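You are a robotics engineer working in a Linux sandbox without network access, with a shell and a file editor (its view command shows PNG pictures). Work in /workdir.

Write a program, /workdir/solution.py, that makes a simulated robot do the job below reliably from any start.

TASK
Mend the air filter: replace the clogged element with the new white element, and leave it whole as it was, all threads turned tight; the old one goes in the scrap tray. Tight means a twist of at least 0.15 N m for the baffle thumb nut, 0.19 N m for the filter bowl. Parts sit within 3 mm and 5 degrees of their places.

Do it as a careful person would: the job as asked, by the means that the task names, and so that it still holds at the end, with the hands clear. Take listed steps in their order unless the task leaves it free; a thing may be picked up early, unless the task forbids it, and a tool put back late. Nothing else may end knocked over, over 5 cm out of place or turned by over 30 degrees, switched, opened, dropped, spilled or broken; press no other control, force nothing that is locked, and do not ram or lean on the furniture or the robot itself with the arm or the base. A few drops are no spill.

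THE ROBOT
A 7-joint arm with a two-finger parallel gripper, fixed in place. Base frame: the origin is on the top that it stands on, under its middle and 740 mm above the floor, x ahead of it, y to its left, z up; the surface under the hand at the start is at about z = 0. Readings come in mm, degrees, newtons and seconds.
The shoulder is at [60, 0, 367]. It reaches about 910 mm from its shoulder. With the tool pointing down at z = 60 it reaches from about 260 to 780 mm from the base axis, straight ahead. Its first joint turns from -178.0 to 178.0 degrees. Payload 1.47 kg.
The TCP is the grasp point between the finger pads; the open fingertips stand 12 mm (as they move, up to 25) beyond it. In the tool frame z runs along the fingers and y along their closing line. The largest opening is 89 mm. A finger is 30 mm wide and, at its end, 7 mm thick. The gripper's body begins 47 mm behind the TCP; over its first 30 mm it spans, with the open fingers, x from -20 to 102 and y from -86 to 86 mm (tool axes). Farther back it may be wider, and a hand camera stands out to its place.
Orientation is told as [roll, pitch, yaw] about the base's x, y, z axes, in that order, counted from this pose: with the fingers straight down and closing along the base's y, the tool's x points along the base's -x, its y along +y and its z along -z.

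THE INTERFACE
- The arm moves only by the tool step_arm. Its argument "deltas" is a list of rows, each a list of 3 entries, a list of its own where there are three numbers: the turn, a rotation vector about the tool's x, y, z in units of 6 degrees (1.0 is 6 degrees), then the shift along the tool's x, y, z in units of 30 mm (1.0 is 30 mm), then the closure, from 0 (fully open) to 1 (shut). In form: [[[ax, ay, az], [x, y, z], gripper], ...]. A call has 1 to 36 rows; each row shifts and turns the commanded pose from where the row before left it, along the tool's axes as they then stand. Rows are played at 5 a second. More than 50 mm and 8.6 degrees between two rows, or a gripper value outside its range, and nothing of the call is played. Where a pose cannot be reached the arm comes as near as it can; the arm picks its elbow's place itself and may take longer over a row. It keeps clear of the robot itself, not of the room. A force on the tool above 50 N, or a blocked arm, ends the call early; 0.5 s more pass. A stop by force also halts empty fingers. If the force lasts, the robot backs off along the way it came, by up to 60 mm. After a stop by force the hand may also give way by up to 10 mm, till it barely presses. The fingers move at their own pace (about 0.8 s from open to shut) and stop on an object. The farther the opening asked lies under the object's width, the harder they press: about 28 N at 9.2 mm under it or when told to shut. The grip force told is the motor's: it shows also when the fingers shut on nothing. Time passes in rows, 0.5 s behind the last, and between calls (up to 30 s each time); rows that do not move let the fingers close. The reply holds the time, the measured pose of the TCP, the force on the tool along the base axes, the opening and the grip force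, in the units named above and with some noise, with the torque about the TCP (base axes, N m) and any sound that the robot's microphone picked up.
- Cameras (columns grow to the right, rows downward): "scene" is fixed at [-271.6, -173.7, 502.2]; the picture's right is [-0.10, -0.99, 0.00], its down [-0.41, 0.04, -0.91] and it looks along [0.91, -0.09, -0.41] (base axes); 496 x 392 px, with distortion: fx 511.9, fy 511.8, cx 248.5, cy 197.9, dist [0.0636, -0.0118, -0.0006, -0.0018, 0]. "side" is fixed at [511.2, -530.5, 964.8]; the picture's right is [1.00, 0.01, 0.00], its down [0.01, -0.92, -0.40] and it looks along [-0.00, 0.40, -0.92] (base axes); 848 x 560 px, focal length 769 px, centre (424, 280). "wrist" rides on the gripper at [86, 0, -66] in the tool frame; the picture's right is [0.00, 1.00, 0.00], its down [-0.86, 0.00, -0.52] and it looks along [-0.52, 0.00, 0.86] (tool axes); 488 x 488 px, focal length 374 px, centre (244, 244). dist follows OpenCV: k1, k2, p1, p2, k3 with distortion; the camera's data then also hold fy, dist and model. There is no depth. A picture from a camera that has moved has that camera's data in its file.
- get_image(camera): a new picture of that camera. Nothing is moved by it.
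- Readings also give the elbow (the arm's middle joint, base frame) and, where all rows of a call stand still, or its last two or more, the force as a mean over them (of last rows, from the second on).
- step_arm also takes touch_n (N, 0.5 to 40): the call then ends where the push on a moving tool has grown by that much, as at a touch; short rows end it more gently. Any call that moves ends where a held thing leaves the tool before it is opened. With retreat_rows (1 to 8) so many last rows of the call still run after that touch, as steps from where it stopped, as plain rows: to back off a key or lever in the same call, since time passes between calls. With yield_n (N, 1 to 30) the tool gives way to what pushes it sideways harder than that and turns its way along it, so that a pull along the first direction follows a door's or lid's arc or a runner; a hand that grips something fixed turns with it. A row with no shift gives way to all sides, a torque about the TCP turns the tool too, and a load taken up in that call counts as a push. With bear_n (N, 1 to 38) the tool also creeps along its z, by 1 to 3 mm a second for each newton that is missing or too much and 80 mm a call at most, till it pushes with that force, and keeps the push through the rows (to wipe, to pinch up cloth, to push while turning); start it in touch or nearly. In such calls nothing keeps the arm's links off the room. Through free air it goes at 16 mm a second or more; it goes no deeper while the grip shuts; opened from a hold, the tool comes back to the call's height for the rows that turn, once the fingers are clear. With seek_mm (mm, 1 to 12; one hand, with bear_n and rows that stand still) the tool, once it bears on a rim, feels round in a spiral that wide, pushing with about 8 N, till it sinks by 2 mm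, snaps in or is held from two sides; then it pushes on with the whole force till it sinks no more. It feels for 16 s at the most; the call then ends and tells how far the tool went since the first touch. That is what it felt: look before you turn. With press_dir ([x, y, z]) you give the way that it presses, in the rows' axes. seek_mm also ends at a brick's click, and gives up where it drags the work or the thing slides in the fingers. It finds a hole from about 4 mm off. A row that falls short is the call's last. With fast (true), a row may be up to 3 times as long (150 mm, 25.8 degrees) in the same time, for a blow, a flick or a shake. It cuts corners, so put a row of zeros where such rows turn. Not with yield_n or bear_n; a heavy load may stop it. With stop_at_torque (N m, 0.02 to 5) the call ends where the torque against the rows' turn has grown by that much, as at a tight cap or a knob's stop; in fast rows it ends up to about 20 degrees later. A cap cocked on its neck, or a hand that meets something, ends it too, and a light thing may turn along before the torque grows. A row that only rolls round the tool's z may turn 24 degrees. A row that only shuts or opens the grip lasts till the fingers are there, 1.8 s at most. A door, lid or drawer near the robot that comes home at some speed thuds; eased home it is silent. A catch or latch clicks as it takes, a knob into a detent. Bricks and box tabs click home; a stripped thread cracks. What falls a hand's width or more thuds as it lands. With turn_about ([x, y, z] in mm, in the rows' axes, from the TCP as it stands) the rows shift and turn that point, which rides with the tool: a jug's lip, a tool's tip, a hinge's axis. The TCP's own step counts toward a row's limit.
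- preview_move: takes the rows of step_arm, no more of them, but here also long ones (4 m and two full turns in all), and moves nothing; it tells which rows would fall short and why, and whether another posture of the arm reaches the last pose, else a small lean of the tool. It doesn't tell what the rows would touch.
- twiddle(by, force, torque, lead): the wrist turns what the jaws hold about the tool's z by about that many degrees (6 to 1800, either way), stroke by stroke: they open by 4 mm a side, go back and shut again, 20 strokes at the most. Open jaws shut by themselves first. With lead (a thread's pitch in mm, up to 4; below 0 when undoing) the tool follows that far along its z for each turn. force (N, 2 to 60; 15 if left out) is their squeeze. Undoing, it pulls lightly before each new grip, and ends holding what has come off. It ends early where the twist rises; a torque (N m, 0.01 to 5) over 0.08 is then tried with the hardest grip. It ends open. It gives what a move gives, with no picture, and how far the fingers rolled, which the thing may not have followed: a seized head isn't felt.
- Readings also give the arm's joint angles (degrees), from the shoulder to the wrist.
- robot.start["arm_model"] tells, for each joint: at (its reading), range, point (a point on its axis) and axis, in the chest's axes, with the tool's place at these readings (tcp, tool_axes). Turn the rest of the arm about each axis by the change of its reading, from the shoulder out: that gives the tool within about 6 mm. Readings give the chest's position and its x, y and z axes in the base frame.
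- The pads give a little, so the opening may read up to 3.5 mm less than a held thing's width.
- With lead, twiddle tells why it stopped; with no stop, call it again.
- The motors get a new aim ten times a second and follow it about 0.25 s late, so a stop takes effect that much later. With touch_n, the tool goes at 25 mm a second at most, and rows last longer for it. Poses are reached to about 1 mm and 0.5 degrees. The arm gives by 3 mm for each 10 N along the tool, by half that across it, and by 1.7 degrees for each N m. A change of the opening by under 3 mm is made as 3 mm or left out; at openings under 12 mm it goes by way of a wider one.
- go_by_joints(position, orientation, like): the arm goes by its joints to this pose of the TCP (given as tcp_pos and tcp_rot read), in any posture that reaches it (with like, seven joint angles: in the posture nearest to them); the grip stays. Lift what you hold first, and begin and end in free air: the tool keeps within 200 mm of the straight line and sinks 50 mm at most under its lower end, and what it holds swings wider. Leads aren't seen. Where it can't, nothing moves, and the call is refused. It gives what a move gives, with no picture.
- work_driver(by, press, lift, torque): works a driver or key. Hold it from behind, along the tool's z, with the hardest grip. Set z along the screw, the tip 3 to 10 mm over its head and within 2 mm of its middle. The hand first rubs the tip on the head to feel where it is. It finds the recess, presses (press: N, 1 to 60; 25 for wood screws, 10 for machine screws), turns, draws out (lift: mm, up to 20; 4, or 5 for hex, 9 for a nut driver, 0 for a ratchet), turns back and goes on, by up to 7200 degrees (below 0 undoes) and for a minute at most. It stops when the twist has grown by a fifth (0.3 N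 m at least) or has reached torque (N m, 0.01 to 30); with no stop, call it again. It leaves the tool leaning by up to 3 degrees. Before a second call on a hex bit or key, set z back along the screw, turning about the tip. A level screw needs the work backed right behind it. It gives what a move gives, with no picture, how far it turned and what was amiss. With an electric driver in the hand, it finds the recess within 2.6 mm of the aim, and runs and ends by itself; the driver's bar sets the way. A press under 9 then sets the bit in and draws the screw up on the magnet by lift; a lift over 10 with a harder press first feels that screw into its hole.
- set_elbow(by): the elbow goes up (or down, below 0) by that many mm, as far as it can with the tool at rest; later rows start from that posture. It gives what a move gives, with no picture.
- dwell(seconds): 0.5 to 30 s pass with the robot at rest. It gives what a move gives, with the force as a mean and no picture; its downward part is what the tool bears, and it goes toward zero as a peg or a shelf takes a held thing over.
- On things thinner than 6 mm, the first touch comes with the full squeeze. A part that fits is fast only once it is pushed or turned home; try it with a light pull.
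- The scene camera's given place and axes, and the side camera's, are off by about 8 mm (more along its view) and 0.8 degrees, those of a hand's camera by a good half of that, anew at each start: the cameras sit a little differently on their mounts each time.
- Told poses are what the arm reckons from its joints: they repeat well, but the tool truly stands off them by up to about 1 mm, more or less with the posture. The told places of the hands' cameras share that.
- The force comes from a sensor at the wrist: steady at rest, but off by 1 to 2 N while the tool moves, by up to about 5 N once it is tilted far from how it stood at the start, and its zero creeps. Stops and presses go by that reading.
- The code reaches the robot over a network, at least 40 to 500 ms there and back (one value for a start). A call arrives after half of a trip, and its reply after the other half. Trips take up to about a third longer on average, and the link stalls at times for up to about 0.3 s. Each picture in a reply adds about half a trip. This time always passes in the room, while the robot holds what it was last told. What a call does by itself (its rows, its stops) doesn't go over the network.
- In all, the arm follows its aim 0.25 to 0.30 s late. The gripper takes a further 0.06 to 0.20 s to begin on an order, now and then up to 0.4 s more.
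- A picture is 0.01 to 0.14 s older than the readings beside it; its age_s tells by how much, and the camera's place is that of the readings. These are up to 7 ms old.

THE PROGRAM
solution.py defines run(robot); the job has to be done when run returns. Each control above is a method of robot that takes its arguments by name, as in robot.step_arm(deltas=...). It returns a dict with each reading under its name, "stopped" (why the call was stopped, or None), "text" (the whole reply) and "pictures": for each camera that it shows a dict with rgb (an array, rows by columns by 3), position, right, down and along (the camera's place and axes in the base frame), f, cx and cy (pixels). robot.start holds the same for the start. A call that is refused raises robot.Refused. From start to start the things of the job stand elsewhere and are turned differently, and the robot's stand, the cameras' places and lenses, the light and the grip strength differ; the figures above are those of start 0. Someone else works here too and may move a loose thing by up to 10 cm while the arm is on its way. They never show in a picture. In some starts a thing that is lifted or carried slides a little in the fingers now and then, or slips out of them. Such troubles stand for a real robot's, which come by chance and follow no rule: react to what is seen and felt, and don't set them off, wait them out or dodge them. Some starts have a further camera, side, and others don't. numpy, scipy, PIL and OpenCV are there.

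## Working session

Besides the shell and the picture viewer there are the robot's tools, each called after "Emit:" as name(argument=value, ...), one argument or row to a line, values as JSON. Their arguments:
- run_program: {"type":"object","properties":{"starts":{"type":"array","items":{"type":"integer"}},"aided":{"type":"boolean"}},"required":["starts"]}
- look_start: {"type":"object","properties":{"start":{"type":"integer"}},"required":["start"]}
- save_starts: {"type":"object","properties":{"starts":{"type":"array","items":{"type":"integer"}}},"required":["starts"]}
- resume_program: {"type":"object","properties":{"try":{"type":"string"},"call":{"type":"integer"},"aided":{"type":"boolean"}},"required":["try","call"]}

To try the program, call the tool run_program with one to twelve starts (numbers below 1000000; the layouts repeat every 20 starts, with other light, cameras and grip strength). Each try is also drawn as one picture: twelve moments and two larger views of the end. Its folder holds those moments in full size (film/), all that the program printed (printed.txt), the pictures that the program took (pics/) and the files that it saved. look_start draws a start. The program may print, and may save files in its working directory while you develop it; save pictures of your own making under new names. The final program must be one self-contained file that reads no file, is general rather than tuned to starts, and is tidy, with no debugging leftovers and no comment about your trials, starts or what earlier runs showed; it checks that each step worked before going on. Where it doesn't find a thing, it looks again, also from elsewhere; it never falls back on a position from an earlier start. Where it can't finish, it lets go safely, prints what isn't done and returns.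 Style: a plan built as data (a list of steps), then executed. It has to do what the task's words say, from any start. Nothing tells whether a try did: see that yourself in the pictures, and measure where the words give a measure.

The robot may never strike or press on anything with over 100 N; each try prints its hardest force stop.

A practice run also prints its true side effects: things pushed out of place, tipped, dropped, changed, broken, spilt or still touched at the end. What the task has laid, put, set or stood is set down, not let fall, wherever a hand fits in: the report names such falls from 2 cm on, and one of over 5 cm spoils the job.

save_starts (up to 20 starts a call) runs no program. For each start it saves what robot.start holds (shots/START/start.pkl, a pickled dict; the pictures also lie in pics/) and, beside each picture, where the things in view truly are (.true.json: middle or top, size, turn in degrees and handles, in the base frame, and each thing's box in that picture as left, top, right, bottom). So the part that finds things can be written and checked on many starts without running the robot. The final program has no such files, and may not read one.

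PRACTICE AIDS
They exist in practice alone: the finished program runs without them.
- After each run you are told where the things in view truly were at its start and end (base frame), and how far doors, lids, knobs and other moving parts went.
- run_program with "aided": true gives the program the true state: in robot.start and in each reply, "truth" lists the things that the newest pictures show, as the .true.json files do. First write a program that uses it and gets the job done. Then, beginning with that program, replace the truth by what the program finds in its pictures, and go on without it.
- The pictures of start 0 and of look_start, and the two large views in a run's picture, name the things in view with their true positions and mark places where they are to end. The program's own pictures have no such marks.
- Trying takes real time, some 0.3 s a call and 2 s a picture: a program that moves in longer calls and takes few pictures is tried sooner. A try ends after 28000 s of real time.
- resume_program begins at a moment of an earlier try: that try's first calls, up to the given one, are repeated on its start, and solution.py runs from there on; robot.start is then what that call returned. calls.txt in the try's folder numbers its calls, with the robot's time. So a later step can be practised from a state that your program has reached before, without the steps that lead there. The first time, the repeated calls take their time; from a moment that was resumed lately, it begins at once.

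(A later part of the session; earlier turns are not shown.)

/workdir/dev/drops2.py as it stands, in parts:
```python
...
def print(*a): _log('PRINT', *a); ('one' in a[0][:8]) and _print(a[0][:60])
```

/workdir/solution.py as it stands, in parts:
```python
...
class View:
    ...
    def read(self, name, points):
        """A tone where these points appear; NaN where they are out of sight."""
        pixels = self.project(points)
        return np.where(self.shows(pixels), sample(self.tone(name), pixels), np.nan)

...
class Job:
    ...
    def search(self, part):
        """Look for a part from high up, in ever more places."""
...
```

View /workdir/runs/026_start59/film.png

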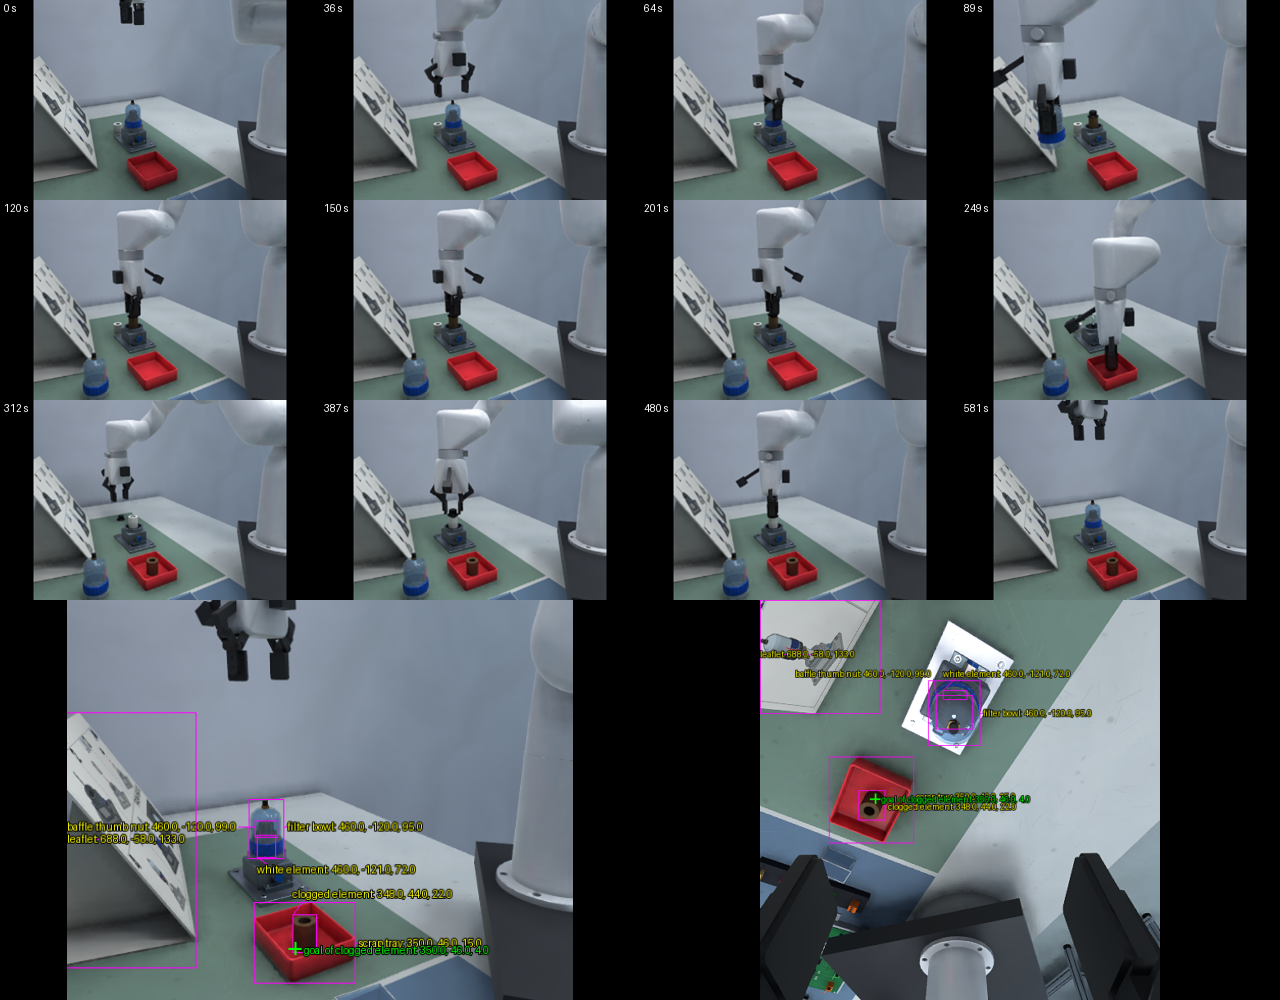

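View /workdir/runs/026_start57/film.png

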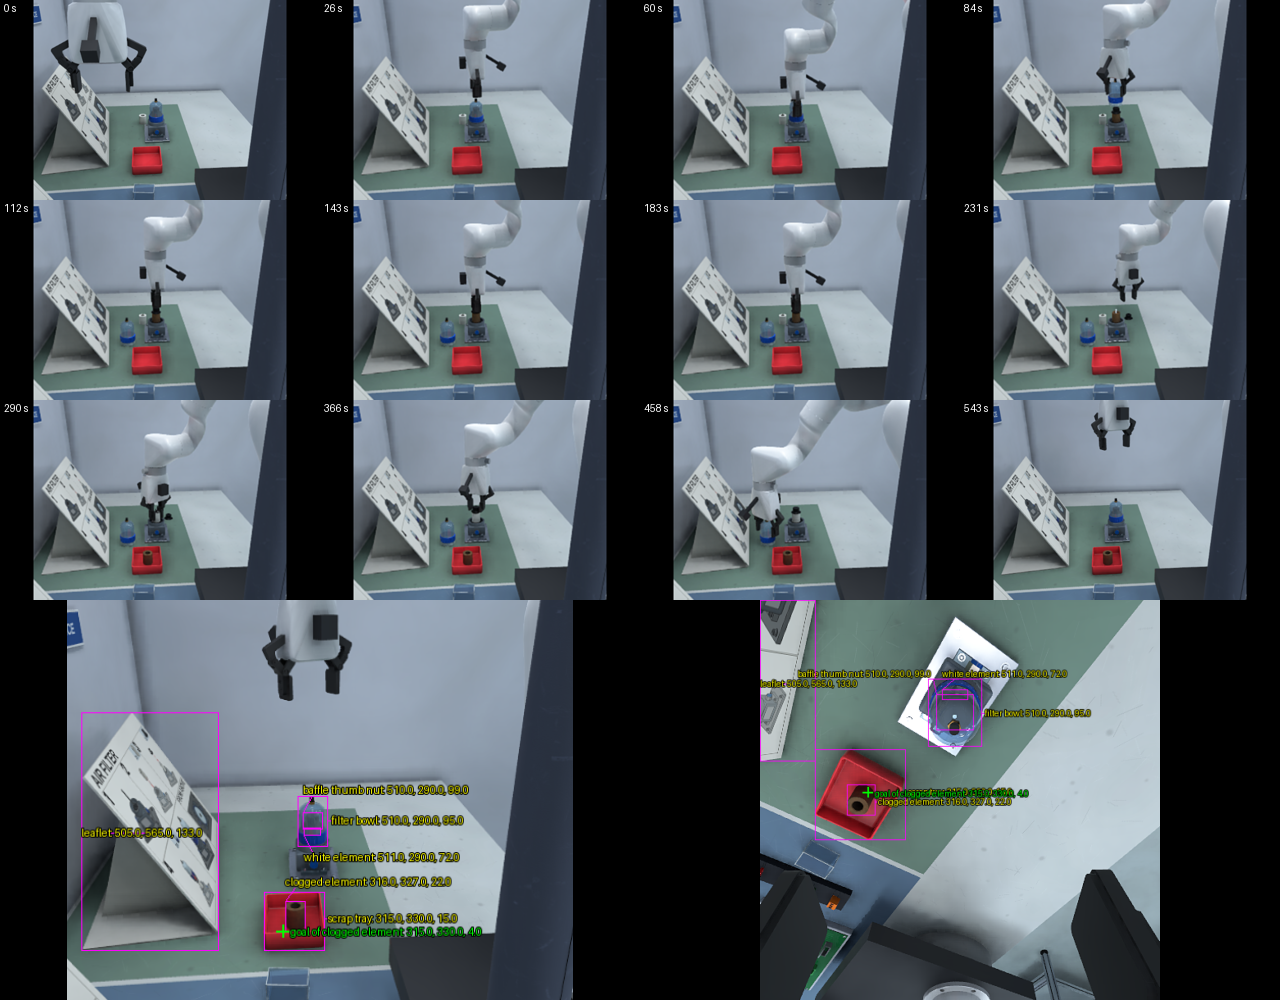

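```bash
cd /workdir && cp solution.py dev/solution_026.py && ls runs/026_start59 && ls runs/026_start59/pics | head -80 | tr '\n' ' ' && ls runs/026_start57/film
```

```text
calls.txt
film
film.png
pics
printed.txt
solution.py
000_scene.json 000_scene.png 000_side.json 000_side.png 000_wrist.json 000_wrist.png 005_wrist.json 005_wrist.png 007_wrist.json 007_wrist.png 009_wrist.json 009_wrist.png 015_wrist.json 015_wrist.png 018_wrist.json 018_wrist.png 020_wrist.json 020_wrist.png 023_wrist.json 023_wrist.png 055_wrist.json 055_wrist.png 057_wrist.json 057_wrist.png 064_wrist.json 064_wrist.png 068_wrist.json 068_wrist.png 132_wrist.json 132_wrist.png 135_wrist.json 135_wrist.png 142_wrist.json 142_wrist.png 145_wrist.json 145_wrist.png 155_wrist.json 155_wrist.png 157_wrist.json 157_wrist.png 165_wrist.json 165_wrist.png 167_wrist.json 167_wrist.png 173_wrist.json 173_wrist.png 180_wrist.json 180_wrist.png 183_wrist.json 183_wrist.png 187_wrist.json 187_wrist.png 192_wrist.json 192_wrist.png 198_wrist.json 198_wrist.png 202_wrist.json 202_wrist.png 206_wrist.json 206_wrist.png 217_wrist.json 217_wrist.png 219_wrist.json 219_wrist.png 221_wrist.json 221_wrist.png 223_wrist.json 223_wrist.png 225_wrist.json 225_wrist.png 230_wrist.json 230_wrist.png 235_wrist.json 235_wrist.png 242_wrist.json 242_wrist.png 244_wrist.json 244_wrist.png 312_wrist.json 312_wrist.png 00_0s.png
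01_26s.png
02_60s.png
03_84s.png
04_112s.png
05_143s.png
06_183s.png
07_231s.png
08_290s.png
09_366s.png
10_458s.png
11_543s.png
```

```bash
cd /workdir && python3 - <<'E'
import ast,re,collections
src=open('solution.py').read()
t=ast.parse(src)
defs=set()
for n in ast.walk(t):
    if isinstance(n,(ast.FunctionDef,ast.ClassDef)): defs.add(n.name)
    if isinstance(n,(ast.Import,ast.ImportFrom)):
        for a in n.names: defs.add(a.asname or a.name)
for n in t.body:
    if isinstance(n,ast.Assign):
        for x in n.targets:
            if isinstance(x,ast.Name): defs.add(x.id)
use=collections.Counter()
for n in ast.walk(t):
    if isinstance(n,ast.Name) and isinstance(n.ctx,ast.Load): use[n.id]+=1
    if isinstance(n,ast.Attribute) and isinstance(n.ctx,ast.Load): use[n.attr]+=1
print('unused:',[d for d in defs if not use[d]])
for f in ast.walk(t):
    if isinstance(f,ast.FunctionDef):
        st={n.id for n in ast.walk(f) if isinstance(n,ast.Name) and isinstance(n.ctx,ast.Store)}|{a.arg for a in f.args.args}
        ld={n.id for n in ast.walk(f) if isinstance(n,ast.Name) and isinstance(n.ctx,ast.Load)}
        if st-ld-{'_','self'}: print(f.name, st-ld-{'_','self'})
print([l for l in src.splitlines() if re.search(r'open\(|pickle|truth|imwrite|debug|TODO|\bstart \d|trial',l)])
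print(max(map(len,src.splitlines())))
E
cmp solution.py runs/026_start59/solution.py && echo same; sed -n 200,214p runs/026_start59/calls.txt | cut -c1-220
```

```text
unused: ['__call__', '__init__', 'run', '__matmul__']
[]
119
same
200 361.8 s get_image
201 365.7 s step_arm
202 367.7 s step_arm
203 369.5 s step_arm
204 370.4 s step_arm
205 371.4 s step_arm
206 371.6 s get_image
207 372.8 s step_arm
208 373.0 s get_image
209 374.2 s step_arm
210 375.1 s step_arm
211 376.9 s step_arm
212 378.5 s step_arm
213 382.2 s step_arm
214 383.9 s step_arm
```

Emit:
run_program(
  starts=[67,68,69,70,71,72,73,74,1315,2716,40117,90218],
)

```text
start 67: the program ran to its end; ended at 582 s after 304 calls; force stops 0; side effects: none; picture: runs/027_start67/film.png
truly, at the start (base frame, mm): white element middle [560.0, -148.0, 18.0], turned -81.0 degrees; baffle thumb nut middle [389.0, -120.0, 99.0], turned -45.0 degrees; filter bowl middle [389.0, -120.0, 95.0], turned -45.0 degrees; clogged element middle [389.0, -120.0, 72.0], turned -45.0 degrees; scrap tray top [279.0, 46.0, 4.0], turned 135.0 degrees; leaflet middle [572.0, 92.0, 133.0], turned -45.0 degrees; scrap tray middle [279.0, 46.0, 15.0], turned -45.0 degrees
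truly, at the end (base frame, mm): white element middle [389.0, -120.0, 72.0], turned -85.0 degrees; baffle thumb nut middle [389.0, -120.0, 99.0], turned -169.0 degrees; filter bowl middle [389.0, -120.0, 95.0], turned -40.0 degrees; clogged element middle [282.0, 46.0, 22.0], turned 7.0 degrees; scrap tray top [279.0, 46.0, 4.0], turned 135.0 degrees; leaflet middle [572.0, 92.0, 133.0], turned -45.0 degrees; scrap tray middle [279.0, 46.0, 15.0], turned -45.0 degrees
Trouble: stopped in row 5: the held thing left the tool; the commanded pose is now the measured one.
The baffle thumb nut is tight at 0.27 N m.
The filter bowl is tight at 0.30 N m.
Done: the filter has its new element and is screwed tight.

start 68: the program ran to its end; ended at 516 s after 288 calls; force stops 0; side effects: none; picture: runs/027_start68/film.png
truly, at the start (base frame, mm): white element middle [650.0, 164.0, 18.0], turned -44.0 degrees; baffle thumb nut middle [510.0, 290.0, 99.0], turned 0.0 degrees; filter bowl middle [510.0, 290.0, 95.0], turned 0.0 degrees; clogged element middle [510.0, 290.0, 72.0], turned 0.0 degrees; scrap tray top [315.0, 330.0, 4.0], turned 180.0 degrees
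truly, at the end (base frame, mm): white element middle [510.0, 290.0, 72.0], turned -27.0 degrees; baffle thumb nut middle [510.0, 290.0, 99.0], turned -146.0 degrees; filter bowl middle [510.0, 290.0, 95.0], turned -113.0 degrees; clogged element middle [316.0, 332.0, 22.0], turned -100.0 degrees; scrap tray top [315.0, 330.0, 4.0], turned 180.0 degrees; leaflet middle [604.0, 460.0, 133.0], turned -3.0 degrees; scrap tray middle [315.0, 330.0, 15.0], turned 0.0 degrees
The baffle thumb nut is tight at 0.27 N m.
The filter bowl is tight at 0.31 N m.
Done: the filter has its new element and is screwed tight.

start 69: the program ran to its end; ended at 614 s after 296 calls; force stops 0; side effects: none; picture: runs/027_start69/film.png
truly, at the start (base frame, mm): white element middle [464.0, -319.0, 18.0], turned 125.0 degrees; baffle thumb nut middle [460.0, -120.0, 99.0], turned -45.0 degrees; filter bowl middle [460.0, -120.0, 95.0], turned -45.0 degrees; clogged element middle [460.0, -120.0, 72.0], turned -45.0 degrees; scrap tray top [350.0, 46.0, 4.0], turned 135.0 degrees
truly, at the end (base frame, mm): white element middle [460.0, -120.0, 72.0], turned -151.0 degrees; baffle thumb nut middle [460.0, -120.0, 99.0], turned -160.0 degrees; filter bowl middle [460.0, -120.0, 95.0], turned -154.0 degrees; clogged element middle [349.0, 45.0, 22.0], turned -10.0 degrees; scrap tray top [350.0, 46.0, 4.0], turned 135.0 degrees; leaflet middle [532.0, 113.0, 133.0], turned -43.0 degrees; scrap tray middle [350.0, 46.0, 15.0], turned -45.0 degrees
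Trouble: the white element is no longer between the fingers.
The baffle thumb nut is tight at 0.27 N m.
The filter bowl is tight at 0.32 N m.
Done: the filter has its new element and is screwed tight.

start 70: the program ran to its end; ended at 475 s after 284 calls; force stops 0; side effects: none; picture: runs/027_start70/film.png
truly, at the start (base frame, mm): white element middle [362.0, -623.0, 18.0], turned 47.0 degrees; baffle thumb nut middle [290.0, -410.0, 99.0], turned -90.0 degrees; filter bowl middle [290.0, -410.0, 95.0], turned -90.0 degrees; clogged element middle [290.0, -410.0, 72.0], turned -90.0 degrees; scrap tray top [330.0, -215.0, 4.0], turned 90.0 degrees; leaflet middle [544.0, -352.0, 133.0], turned -82.0 degrees; scrap tray middle [330.0, -215.0, 15.0], turned -90.0 degrees; fuse cover middle [340.0, -65.0, 16.0], turned -6.0 degrees; green terminal block middle [327.0, 15.0, 17.0], turned -90.0 degrees; grey terminal block middle [373.0, 15.0, 17.0], turned -90.0 degrees; orange terminal block middle [281.0, 15.0, 17.0], turned -90.0 degrees; red fuse middle [412.0, 15.0, 16.0], turned 0.0 degrees
truly, at the end (base frame, mm): white element middle [290.0, -410.0, 72.0], turned 49.0 degrees; baffle thumb nut middle [290.0, -410.0, 99.0], turned 118.0 degrees; filter bowl middle [290.0, -410.0, 95.0], turned -99.0 degrees; clogged element middle [326.0, -216.0, 22.0], turned -48.0 degrees; scrap tray top [330.0, -215.0, 4.0], turned 90.0 degrees; leaflet middle [544.0, -352.0, 133.0], turned -82.0 degrees; scrap tray middle [330.0, -215.0, 15.0], turned -90.0 degrees
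The baffle thumb nut is tight at 0.27 N m.
The filter bowl is tight at 0.31 N m.
Done: the filter has its new element and is screwed tight.

start 71: the program ran to its end; ended at 622 s after 310 calls; force stops 0; side effects: none; picture: runs/027_start71/film.png
truly, at the start (base frame, mm): white element middle [579.0, 374.0, 18.0], turned 174.0 degrees; baffle thumb nut middle [510.0, 290.0, 99.0], turned 0.0 degrees; filter bowl middle [510.0, 290.0, 95.0], turned 0.0 degrees; clogged element middle [510.0, 290.0, 72.0], turned 0.0 degrees; scrap tray top [315.0, 330.0, 4.0], turned 180.0 degrees; scrap tray middle [315.0, 330.0, 15.0], turned 0.0 degrees; fuse cover middle [165.0, 340.0, 16.0], turned 84.0 degrees; leaflet middle [436.0, 557.0, 133.0], turned 2.0 degrees; grey terminal block middle [85.0, 373.0, 17.0], turned 0.0 degrees; green terminal block middle [85.0, 327.0, 17.0], turned 0.0 degrees; red fuse middle [85.0, 412.0, 16.0], turned 90.0 degrees; orange terminal block middle [85.0, 281.0, 17.0], turned 0.0 degrees; beige fuse middle [85.0, 448.0, 16.0], turned 90.0 degrees; parts holder middle [85.0, 360.0, 7.0], turned 0.0 degrees
truly, at the end (base frame, mm): white element middle [510.0, 290.0, 72.0], turned 142.0 degrees; baffle thumb nut middle [510.0, 290.0, 99.0], turned -148.0 degrees; filter bowl middle [510.0, 290.0, 95.0], turned -113.0 degrees; clogged element middle [316.0, 327.0, 22.0], turned 39.0 degrees; scrap tray top [315.0, 330.0, 4.0], turned 180.0 degrees; leaflet middle [436.0, 557.0, 133.0], turned 2.0 degrees; scrap tray middle [315.0, 330.0, 15.0], turned 0.0 degrees
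The baffle thumb nut is tight at 0.26 N m.
The filter bowl is tight at 0.30 N m.
Done: the filter has its new element and is screwed tight.

start 72: the program ran to its end; ended at 490 s after 290 calls; force stops 0; side effects: none; picture: runs/027_start72/film.png
truly, at the start (base frame, mm): white element middle [699.0, -260.0, 18.0], turned -169.0 degrees; baffle thumb nut middle [566.0, -156.0, 99.0], turned -45.0 degrees; filter bowl middle [566.0, -156.0, 95.0], turned -45.0 degrees; clogged element middle [566.0, -156.0, 72.0], turned -45.0 degrees; scrap tray top [456.0, 11.0, 4.0], turned 135.0 degrees; fuse cover middle [357.0, 124.0, 16.0], turned 39.0 degrees; grey terminal block middle [324.0, 203.0, 17.0], turned -45.0 degrees; green terminal block middle [291.0, 171.0, 17.0], turned -45.0 degrees; red fuse middle [351.0, 231.0, 16.0], turned 45.0 degrees; orange terminal block middle [259.0, 138.0, 17.0], turned -45.0 degrees; beige fuse middle [377.0, 257.0, 16.0], turned 45.0 degrees; parts holder middle [315.0, 194.0, 7.0], turned -45.0 degrees; scrap tray middle [456.0, 11.0, 15.0], turned -45.0 degrees
truly, at the end (base frame, mm): white element middle [566.0, -156.0, 72.0], turned -164.0 degrees; baffle thumb nut middle [566.0, -156.0, 99.0], turned 164.0 degrees; filter bowl middle [566.0, -156.0, 95.0], turned -37.0 degrees; clogged element middle [454.0, 9.0, 22.0], turned -7.0 degrees; scrap tray top [456.0, 11.0, 4.0], turned 135.0 degrees; leaflet middle [765.0, 32.0, 133.0], turned -51.0 degrees; scrap tray middle [456.0, 11.0, 15.0], turned -45.0 degrees
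The baffle thumb nut is tight at 0.29 N m.
The filter bowl is tight at 0.29 N m.
Done: the filter has its new element and is screwed tight.

start 73: the program ran to its end; ended at 454 s after 266 calls; force stops 0; side effects: none; picture: runs/027_start73/film.png
truly, at the start (base frame, mm): white element middle [474.0, -52.0, 18.0], turned 7.0 degrees; baffle thumb nut middle [424.0, -156.0, 99.0], turned -45.0 degrees; filter bowl middle [424.0, -156.0, 95.0], turned -45.0 degrees; clogged element middle [424.0, -156.0, 72.0], turned -45.0 degrees; scrap tray top [315.0, 11.0, 4.0], turned 135.0 degrees; leaflet middle [542.0, 95.0, 133.0], turned -40.0 degrees; scrap tray middle [315.0, 11.0, 15.0], turned -45.0 degrees; fuse cover middle [216.0, 124.0, 16.0], turned 39.0 degrees
truly, at the end (base frame, mm): white element middle [424.0, -156.0, 72.0], turned 132.0 degrees; baffle thumb nut middle [424.0, -156.0, 99.0], turned -49.0 degrees; filter bowl middle [424.0, -156.0, 95.0], turned -41.0 degrees; clogged element middle [312.0, 6.0, 22.0], turned 8.0 degrees; scrap tray top [315.0, 11.0, 4.0], turned 135.0 degrees; leaflet middle [542.0, 95.0, 133.0], turned -40.0 degrees; scrap tray middle [315.0, 11.0, 15.0], turned -45.0 degrees
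The baffle thumb nut is tight at 0.26 N m.
The filter bowl is tight at 0.30 N m.
Done: the filter has its new element and is screwed tight.

start 74: the program ran to its end; ended at 594 s after 283 calls; force stops 0; side effects: none; picture: runs/027_start74/film.png
truly, at the start (base frame, mm): white element middle [660.0, -182.0, 18.0], turned 180.0 degrees; baffle thumb nut middle [566.0, -156.0, 99.0], turned -45.0 degrees; filter bowl middle [566.0, -156.0, 95.0], turned -45.0 degrees; clogged element middle [566.0, -156.0, 72.0], turned -45.0 degrees; scrap tray top [456.0, 11.0, 4.0], turned 135.0 degrees; scrap tray middle [456.0, 11.0, 15.0], turned -45.0 degrees; fuse cover middle [357.0, 124.0, 16.0], turned 39.0 degrees; leaflet middle [795.0, -74.0, 133.0], turned -47.0 degrees; orange terminal block middle [259.0, 138.0, 17.0], turned -45.0 degrees; green terminal block middle [291.0, 171.0, 17.0], turned -45.0 degrees; grey terminal block middle [324.0, 203.0, 17.0], turned -45.0 degrees; parts holder middle [315.0, 194.0, 7.0], turned -45.0 degrees; red fuse middle [351.0, 231.0, 16.0], turned 45.0 degrees
truly, at the end (base frame, mm): white element middle [566.0, -156.0, 72.0], turned 180.0 degrees; baffle thumb nut middle [566.0, -156.0, 99.0], turned -180.0 degrees; filter bowl middle [566.0, -156.0, 95.0], turned -160.0 degrees; clogged element middle [453.0, 7.0, 22.0], turned -7.0 degrees; scrap tray top [456.0, 11.0, 4.0], turned 135.0 degrees; leaflet middle [795.0, -74.0, 133.0], turned -47.0 degrees; scrap tray middle [456.0, 11.0, 15.0], turned -45.0 degrees
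The baffle thumb nut is tight at 0.30 N m.
The filter bowl is tight at 0.31 N m.
Done: the filter has its new element and is screwed tight.

start 1315: the program ran to its end; ended at 592 s after 310 calls; force stops 0; side effects: none; picture: runs/027_start1315/film.png
truly, at the start (base frame, mm): white element middle [549.0, -90.0, 18.0], turned -145.0 degrees; baffle thumb nut middle [495.0, -156.0, 99.0], turned -45.0 degrees; filter bowl middle [495.0, -156.0, 95.0], turned -45.0 degrees; clogged element middle [495.0, -156.0, 72.0], turned -45.0 degrees; scrap tray top [385.0, 11.0, 4.0], turned 135.0 degrees; scrap tray middle [385.0, 11.0, 15.0], turned -45.0 degrees; leaflet middle [679.0, -12.0, 133.0], turned -49.0 degrees
truly, at the end (base frame, mm): white element middle [496.0, -156.0, 72.0], turned -64.0 degrees; baffle thumb nut middle [495.0, -156.0, 99.0], turned 39.0 degrees; filter bowl middle [495.0, -156.0, 95.0], turned -157.0 degrees; clogged element middle [384.0, 9.0, 22.0], turned -3.0 degrees; scrap tray top [385.0, 11.0, 4.0], turned 135.0 degrees; leaflet middle [679.0, -12.0, 133.0], turned -49.0 degrees; scrap tray middle [385.0, 11.0, 15.0], turned -45.0 degrees
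Trouble: the baffle thumb nut is no longer between the fingers.
The baffle thumb nut is tight at 0.30 N m.
The filter bowl is tight at 0.30 N m.
Done: the filter has its new element and is screwed tight.

start 2716: the program ran to its end; ended at 495 s after 284 calls; force stops 0; side effects: none; picture: runs/027_start2716/film.png
truly, at the start (base frame, mm): white element middle [589.0, -209.0, 18.0], turned 64.0 degrees; baffle thumb nut middle [495.0, -156.0, 99.0], turned -45.0 degrees; filter bowl middle [495.0, -156.0, 95.0], turned -45.0 degrees; clogged element middle [495.0, -156.0, 72.0], turned -45.0 degrees; scrap tray top [385.0, 11.0, 4.0], turned 135.0 degrees; scrap tray middle [385.0, 11.0, 15.0], turned -45.0 degrees
truly, at the end (base frame, mm): white element middle [496.0, -155.0, 72.0], turned 76.0 degrees; baffle thumb nut middle [495.0, -156.0, 99.0], turned -169.0 degrees; filter bowl middle [495.0, -156.0, 95.0], turned -157.0 degrees; clogged element middle [382.0, 7.0, 22.0], turned -4.0 degrees; scrap tray top [385.0, 11.0, 4.0], turned 135.0 degrees; leaflet middle [734.0, -45.0, 133.0], turned -55.0 degrees; scrap tray middle [385.0, 11.0, 15.0], turned -45.0 degrees
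The baffle thumb nut is tight at 0.28 N m.
The filter bowl is tight at 0.30 N m.
Done: the filter has its new element and is screwed tight.

start 40117: the program ran to its end; ended at 571 s after 293 calls; force stops 0; side effects: none; picture: runs/027_start40117/film.png
truly, at the start (base frame, mm): white element middle [608.0, 341.0, 18.0], turned 149.0 degrees; baffle thumb nut middle [510.0, 290.0, 99.0], turned 0.0 degrees; filter bowl middle [510.0, 290.0, 95.0], turned 0.0 degrees; clogged element middle [510.0, 290.0, 72.0], turned 0.0 degrees; scrap tray top [315.0, 330.0, 4.0], turned 180.0 degrees
truly, at the end (base frame, mm): white element middle [510.0, 290.0, 72.0], turned 150.0 degrees; baffle thumb nut middle [510.0, 290.0, 99.0], turned -146.0 degrees; filter bowl middle [510.0, 290.0, 95.0], turned -88.0 degrees; clogged element middle [315.0, 326.0, 22.0], turned 39.0 degrees; scrap tray top [315.0, 330.0, 4.0], turned 180.0 degrees; leaflet middle [505.0, 565.0, 133.0], turned 6.0 degrees; scrap tray middle [315.0, 330.0, 15.0], turned 0.0 degrees
The baffle thumb nut is tight at 0.28 N m.
The filter bowl is tight at 0.30 N m.
Done: the filter has its new element and is screwed tight.

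start 90218: the program ran to its end; ended at 486 s after 309 calls; force stops 0; side effects: none; picture: runs/027_start90218/film.png
truly, at the start (base frame, mm): white element middle [550.0, -224.0, 18.0], turned 79.0 degrees; baffle thumb nut middle [424.0, -156.0, 99.0], turned -45.0 degrees; filter bowl middle [424.0, -156.0, 95.0], turned -45.0 degrees; clogged element middle [424.0, -156.0, 72.0], turned -45.0 degrees; scrap tray top [315.0, 11.0, 4.0], turned 135.0 degrees
truly, at the end (base frame, mm): white element middle [425.0, -156.0, 72.0], turned 81.0 degrees; baffle thumb nut middle [424.0, -156.0, 99.0], turned -131.0 degrees; filter bowl middle [424.0, -156.0, 95.0], turned -158.0 degrees; clogged element middle [311.0, 8.0, 22.0], turned 0.0 degrees; scrap tray top [315.0, 11.0, 4.0], turned 135.0 degrees; scrap tray middle [315.0, 11.0, 15.0], turned -45.0 degrees; leaflet middle [614.0, 76.0, 133.0], turned -49.0 degrees
Trouble: stopped in row 14: the held thing left the tool; the commanded pose is now the measured one.
The baffle thumb nut is tight at 0.30 N m.
The filter bowl is tight at 0.32 N m.
Done: the filter has its new element and is screwed tight.
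```

```bash
cd /workdir && python3 - <<'E'
import glob,os,re
from PIL import Image, ImageDraw
runs=sorted(glob.glob('runs/026_*')+glob.glob('runs/027_*'),key=lambda r:int(r.split('start')[1]))
W,H=320,250
m=Image.new('RGB',(6*W,4*H))
for i,r in enumerate(runs):
    f=sorted(glob.glob(r+'/film/*.png'))[-1]
    im=Image.open(f).convert('RGB').resize((W,H))
    ImageDraw.Draw(im).text((4,4),r.split('_')[1],fill=(255,255,0))
    m.paste(im,(i%6*W,i//6*H))
m.save('/tmp/ends24.png')
# wrist pictures of the troubled tries
for name,ss in (('drop',[59,67,90218]),('moved',[60,64,69,1315])):
    rows=[]
    for s in ss:
        r=[x for x in runs if x.endswith('start%d'%s)][0]
        ps=sorted(glob.glob(r+'/pics/*_wrist.png'))[8:]
        print(s,[os.path.basename(p)[:3] for p in ps])
        rows.append((s,ps))
    S=150;n=12
    tot=sum((len(p)+n-1)//n for _,p in rows)
    m=Image.new('RGB',(n*S,tot*S));y=0
    for s,ps in rows:
        for i,p in enumerate(ps):
            im=Image.open(p).convert('RGB').resize((S,S))
            ImageDraw.Draw(im).text((2,2),'%d:%s'%(s,os.path.basename(p)[:3]),fill=(255,255,0))
            m.paste(im,(i%n*S,(y+i//n)*S))
        y+=(len(ps)+n-1)//n
    m.save('/tmp/%s_sheet.png'%name)
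E
cat runs/02[67]_*/printed.txt | grep tight\ at | awk '{print $2,$(NF-2)}' | sort | uniq -c
```

```text
59 ['055', '057', '064', '068', '132', '135', '142', '145', '155', '157', '165', '167', '173', '180', '183', '187', '192', '198', '202', '206', '217', '219', '221', '223', '225', '230', '235', '242', '244', '312', '315', '320', '326', '332', '335', '362', '364']
67 ['050', '053', '060', '062', '126', '136', '138', '140', '143', '147', '152', '156', '161', '165', '176', '178', '183', '187', '191', '195', '202', '205', '210', '215', '221', '224', '293', '295', '301', '306', '312', '315', '343', '346']
90218 ['053', '056', '062', '066', '130', '133', '139', '143', '153', '155', '161', '165', '170', '174', '181', '185', '190', '201', '203', '206', '210', '212', '216', '221', '228', '230', '297', '299', '303', '308', '314', '317', '346', '348']
60 ['057', '059', '065', '068', '131', '134', '142', '145', '155', '158', '165', '168', '173', '179', '182', '185', '188', '192', '196', '200', '207', '210', '215', '220', '226', '229', '299', '302', '306', '310', '317', '319', '349', '351']
64 ['055', '058', '064', '067', '128', '130', '136', '138', '147', '150', '157', '161', '165', '170', '176', '180', '184', '192', '194', '199', '205', '212', '214', '282', '284', '290', '294', '300', '304', '333', '337']
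69 ['053', '055', '062', '064', '127', '129', '135', '138', '150', '154', '160', '164', '169', '177', '179', '184', '188', '195', '198', '202', '207', '215', '217', '285', '288', '293', '299', '305', '307', '336', '338']
1315 ['060', '063', '071', '074', '139', '143', '145', '148', '154', '156', '166', '170', '176', '178', '183', '187', '194', '197', '203', '209', '213', '218', '223', '229', '231', '301', '304', '308', '312', '319', '322', '349', '353']
      1 baffle 0.25
      4 baffle 0.26
      6 baffle 0.27
      2 baffle 0.28
      4 baffle 0.29
      4 baffle 0.30
      2 baffle 0.31
      1 baffle 0.34
      4 filter 0.29
     12 filter 0.30
      3 filter 0.31
      4 filter 0.32
      1 filter 0.33
```

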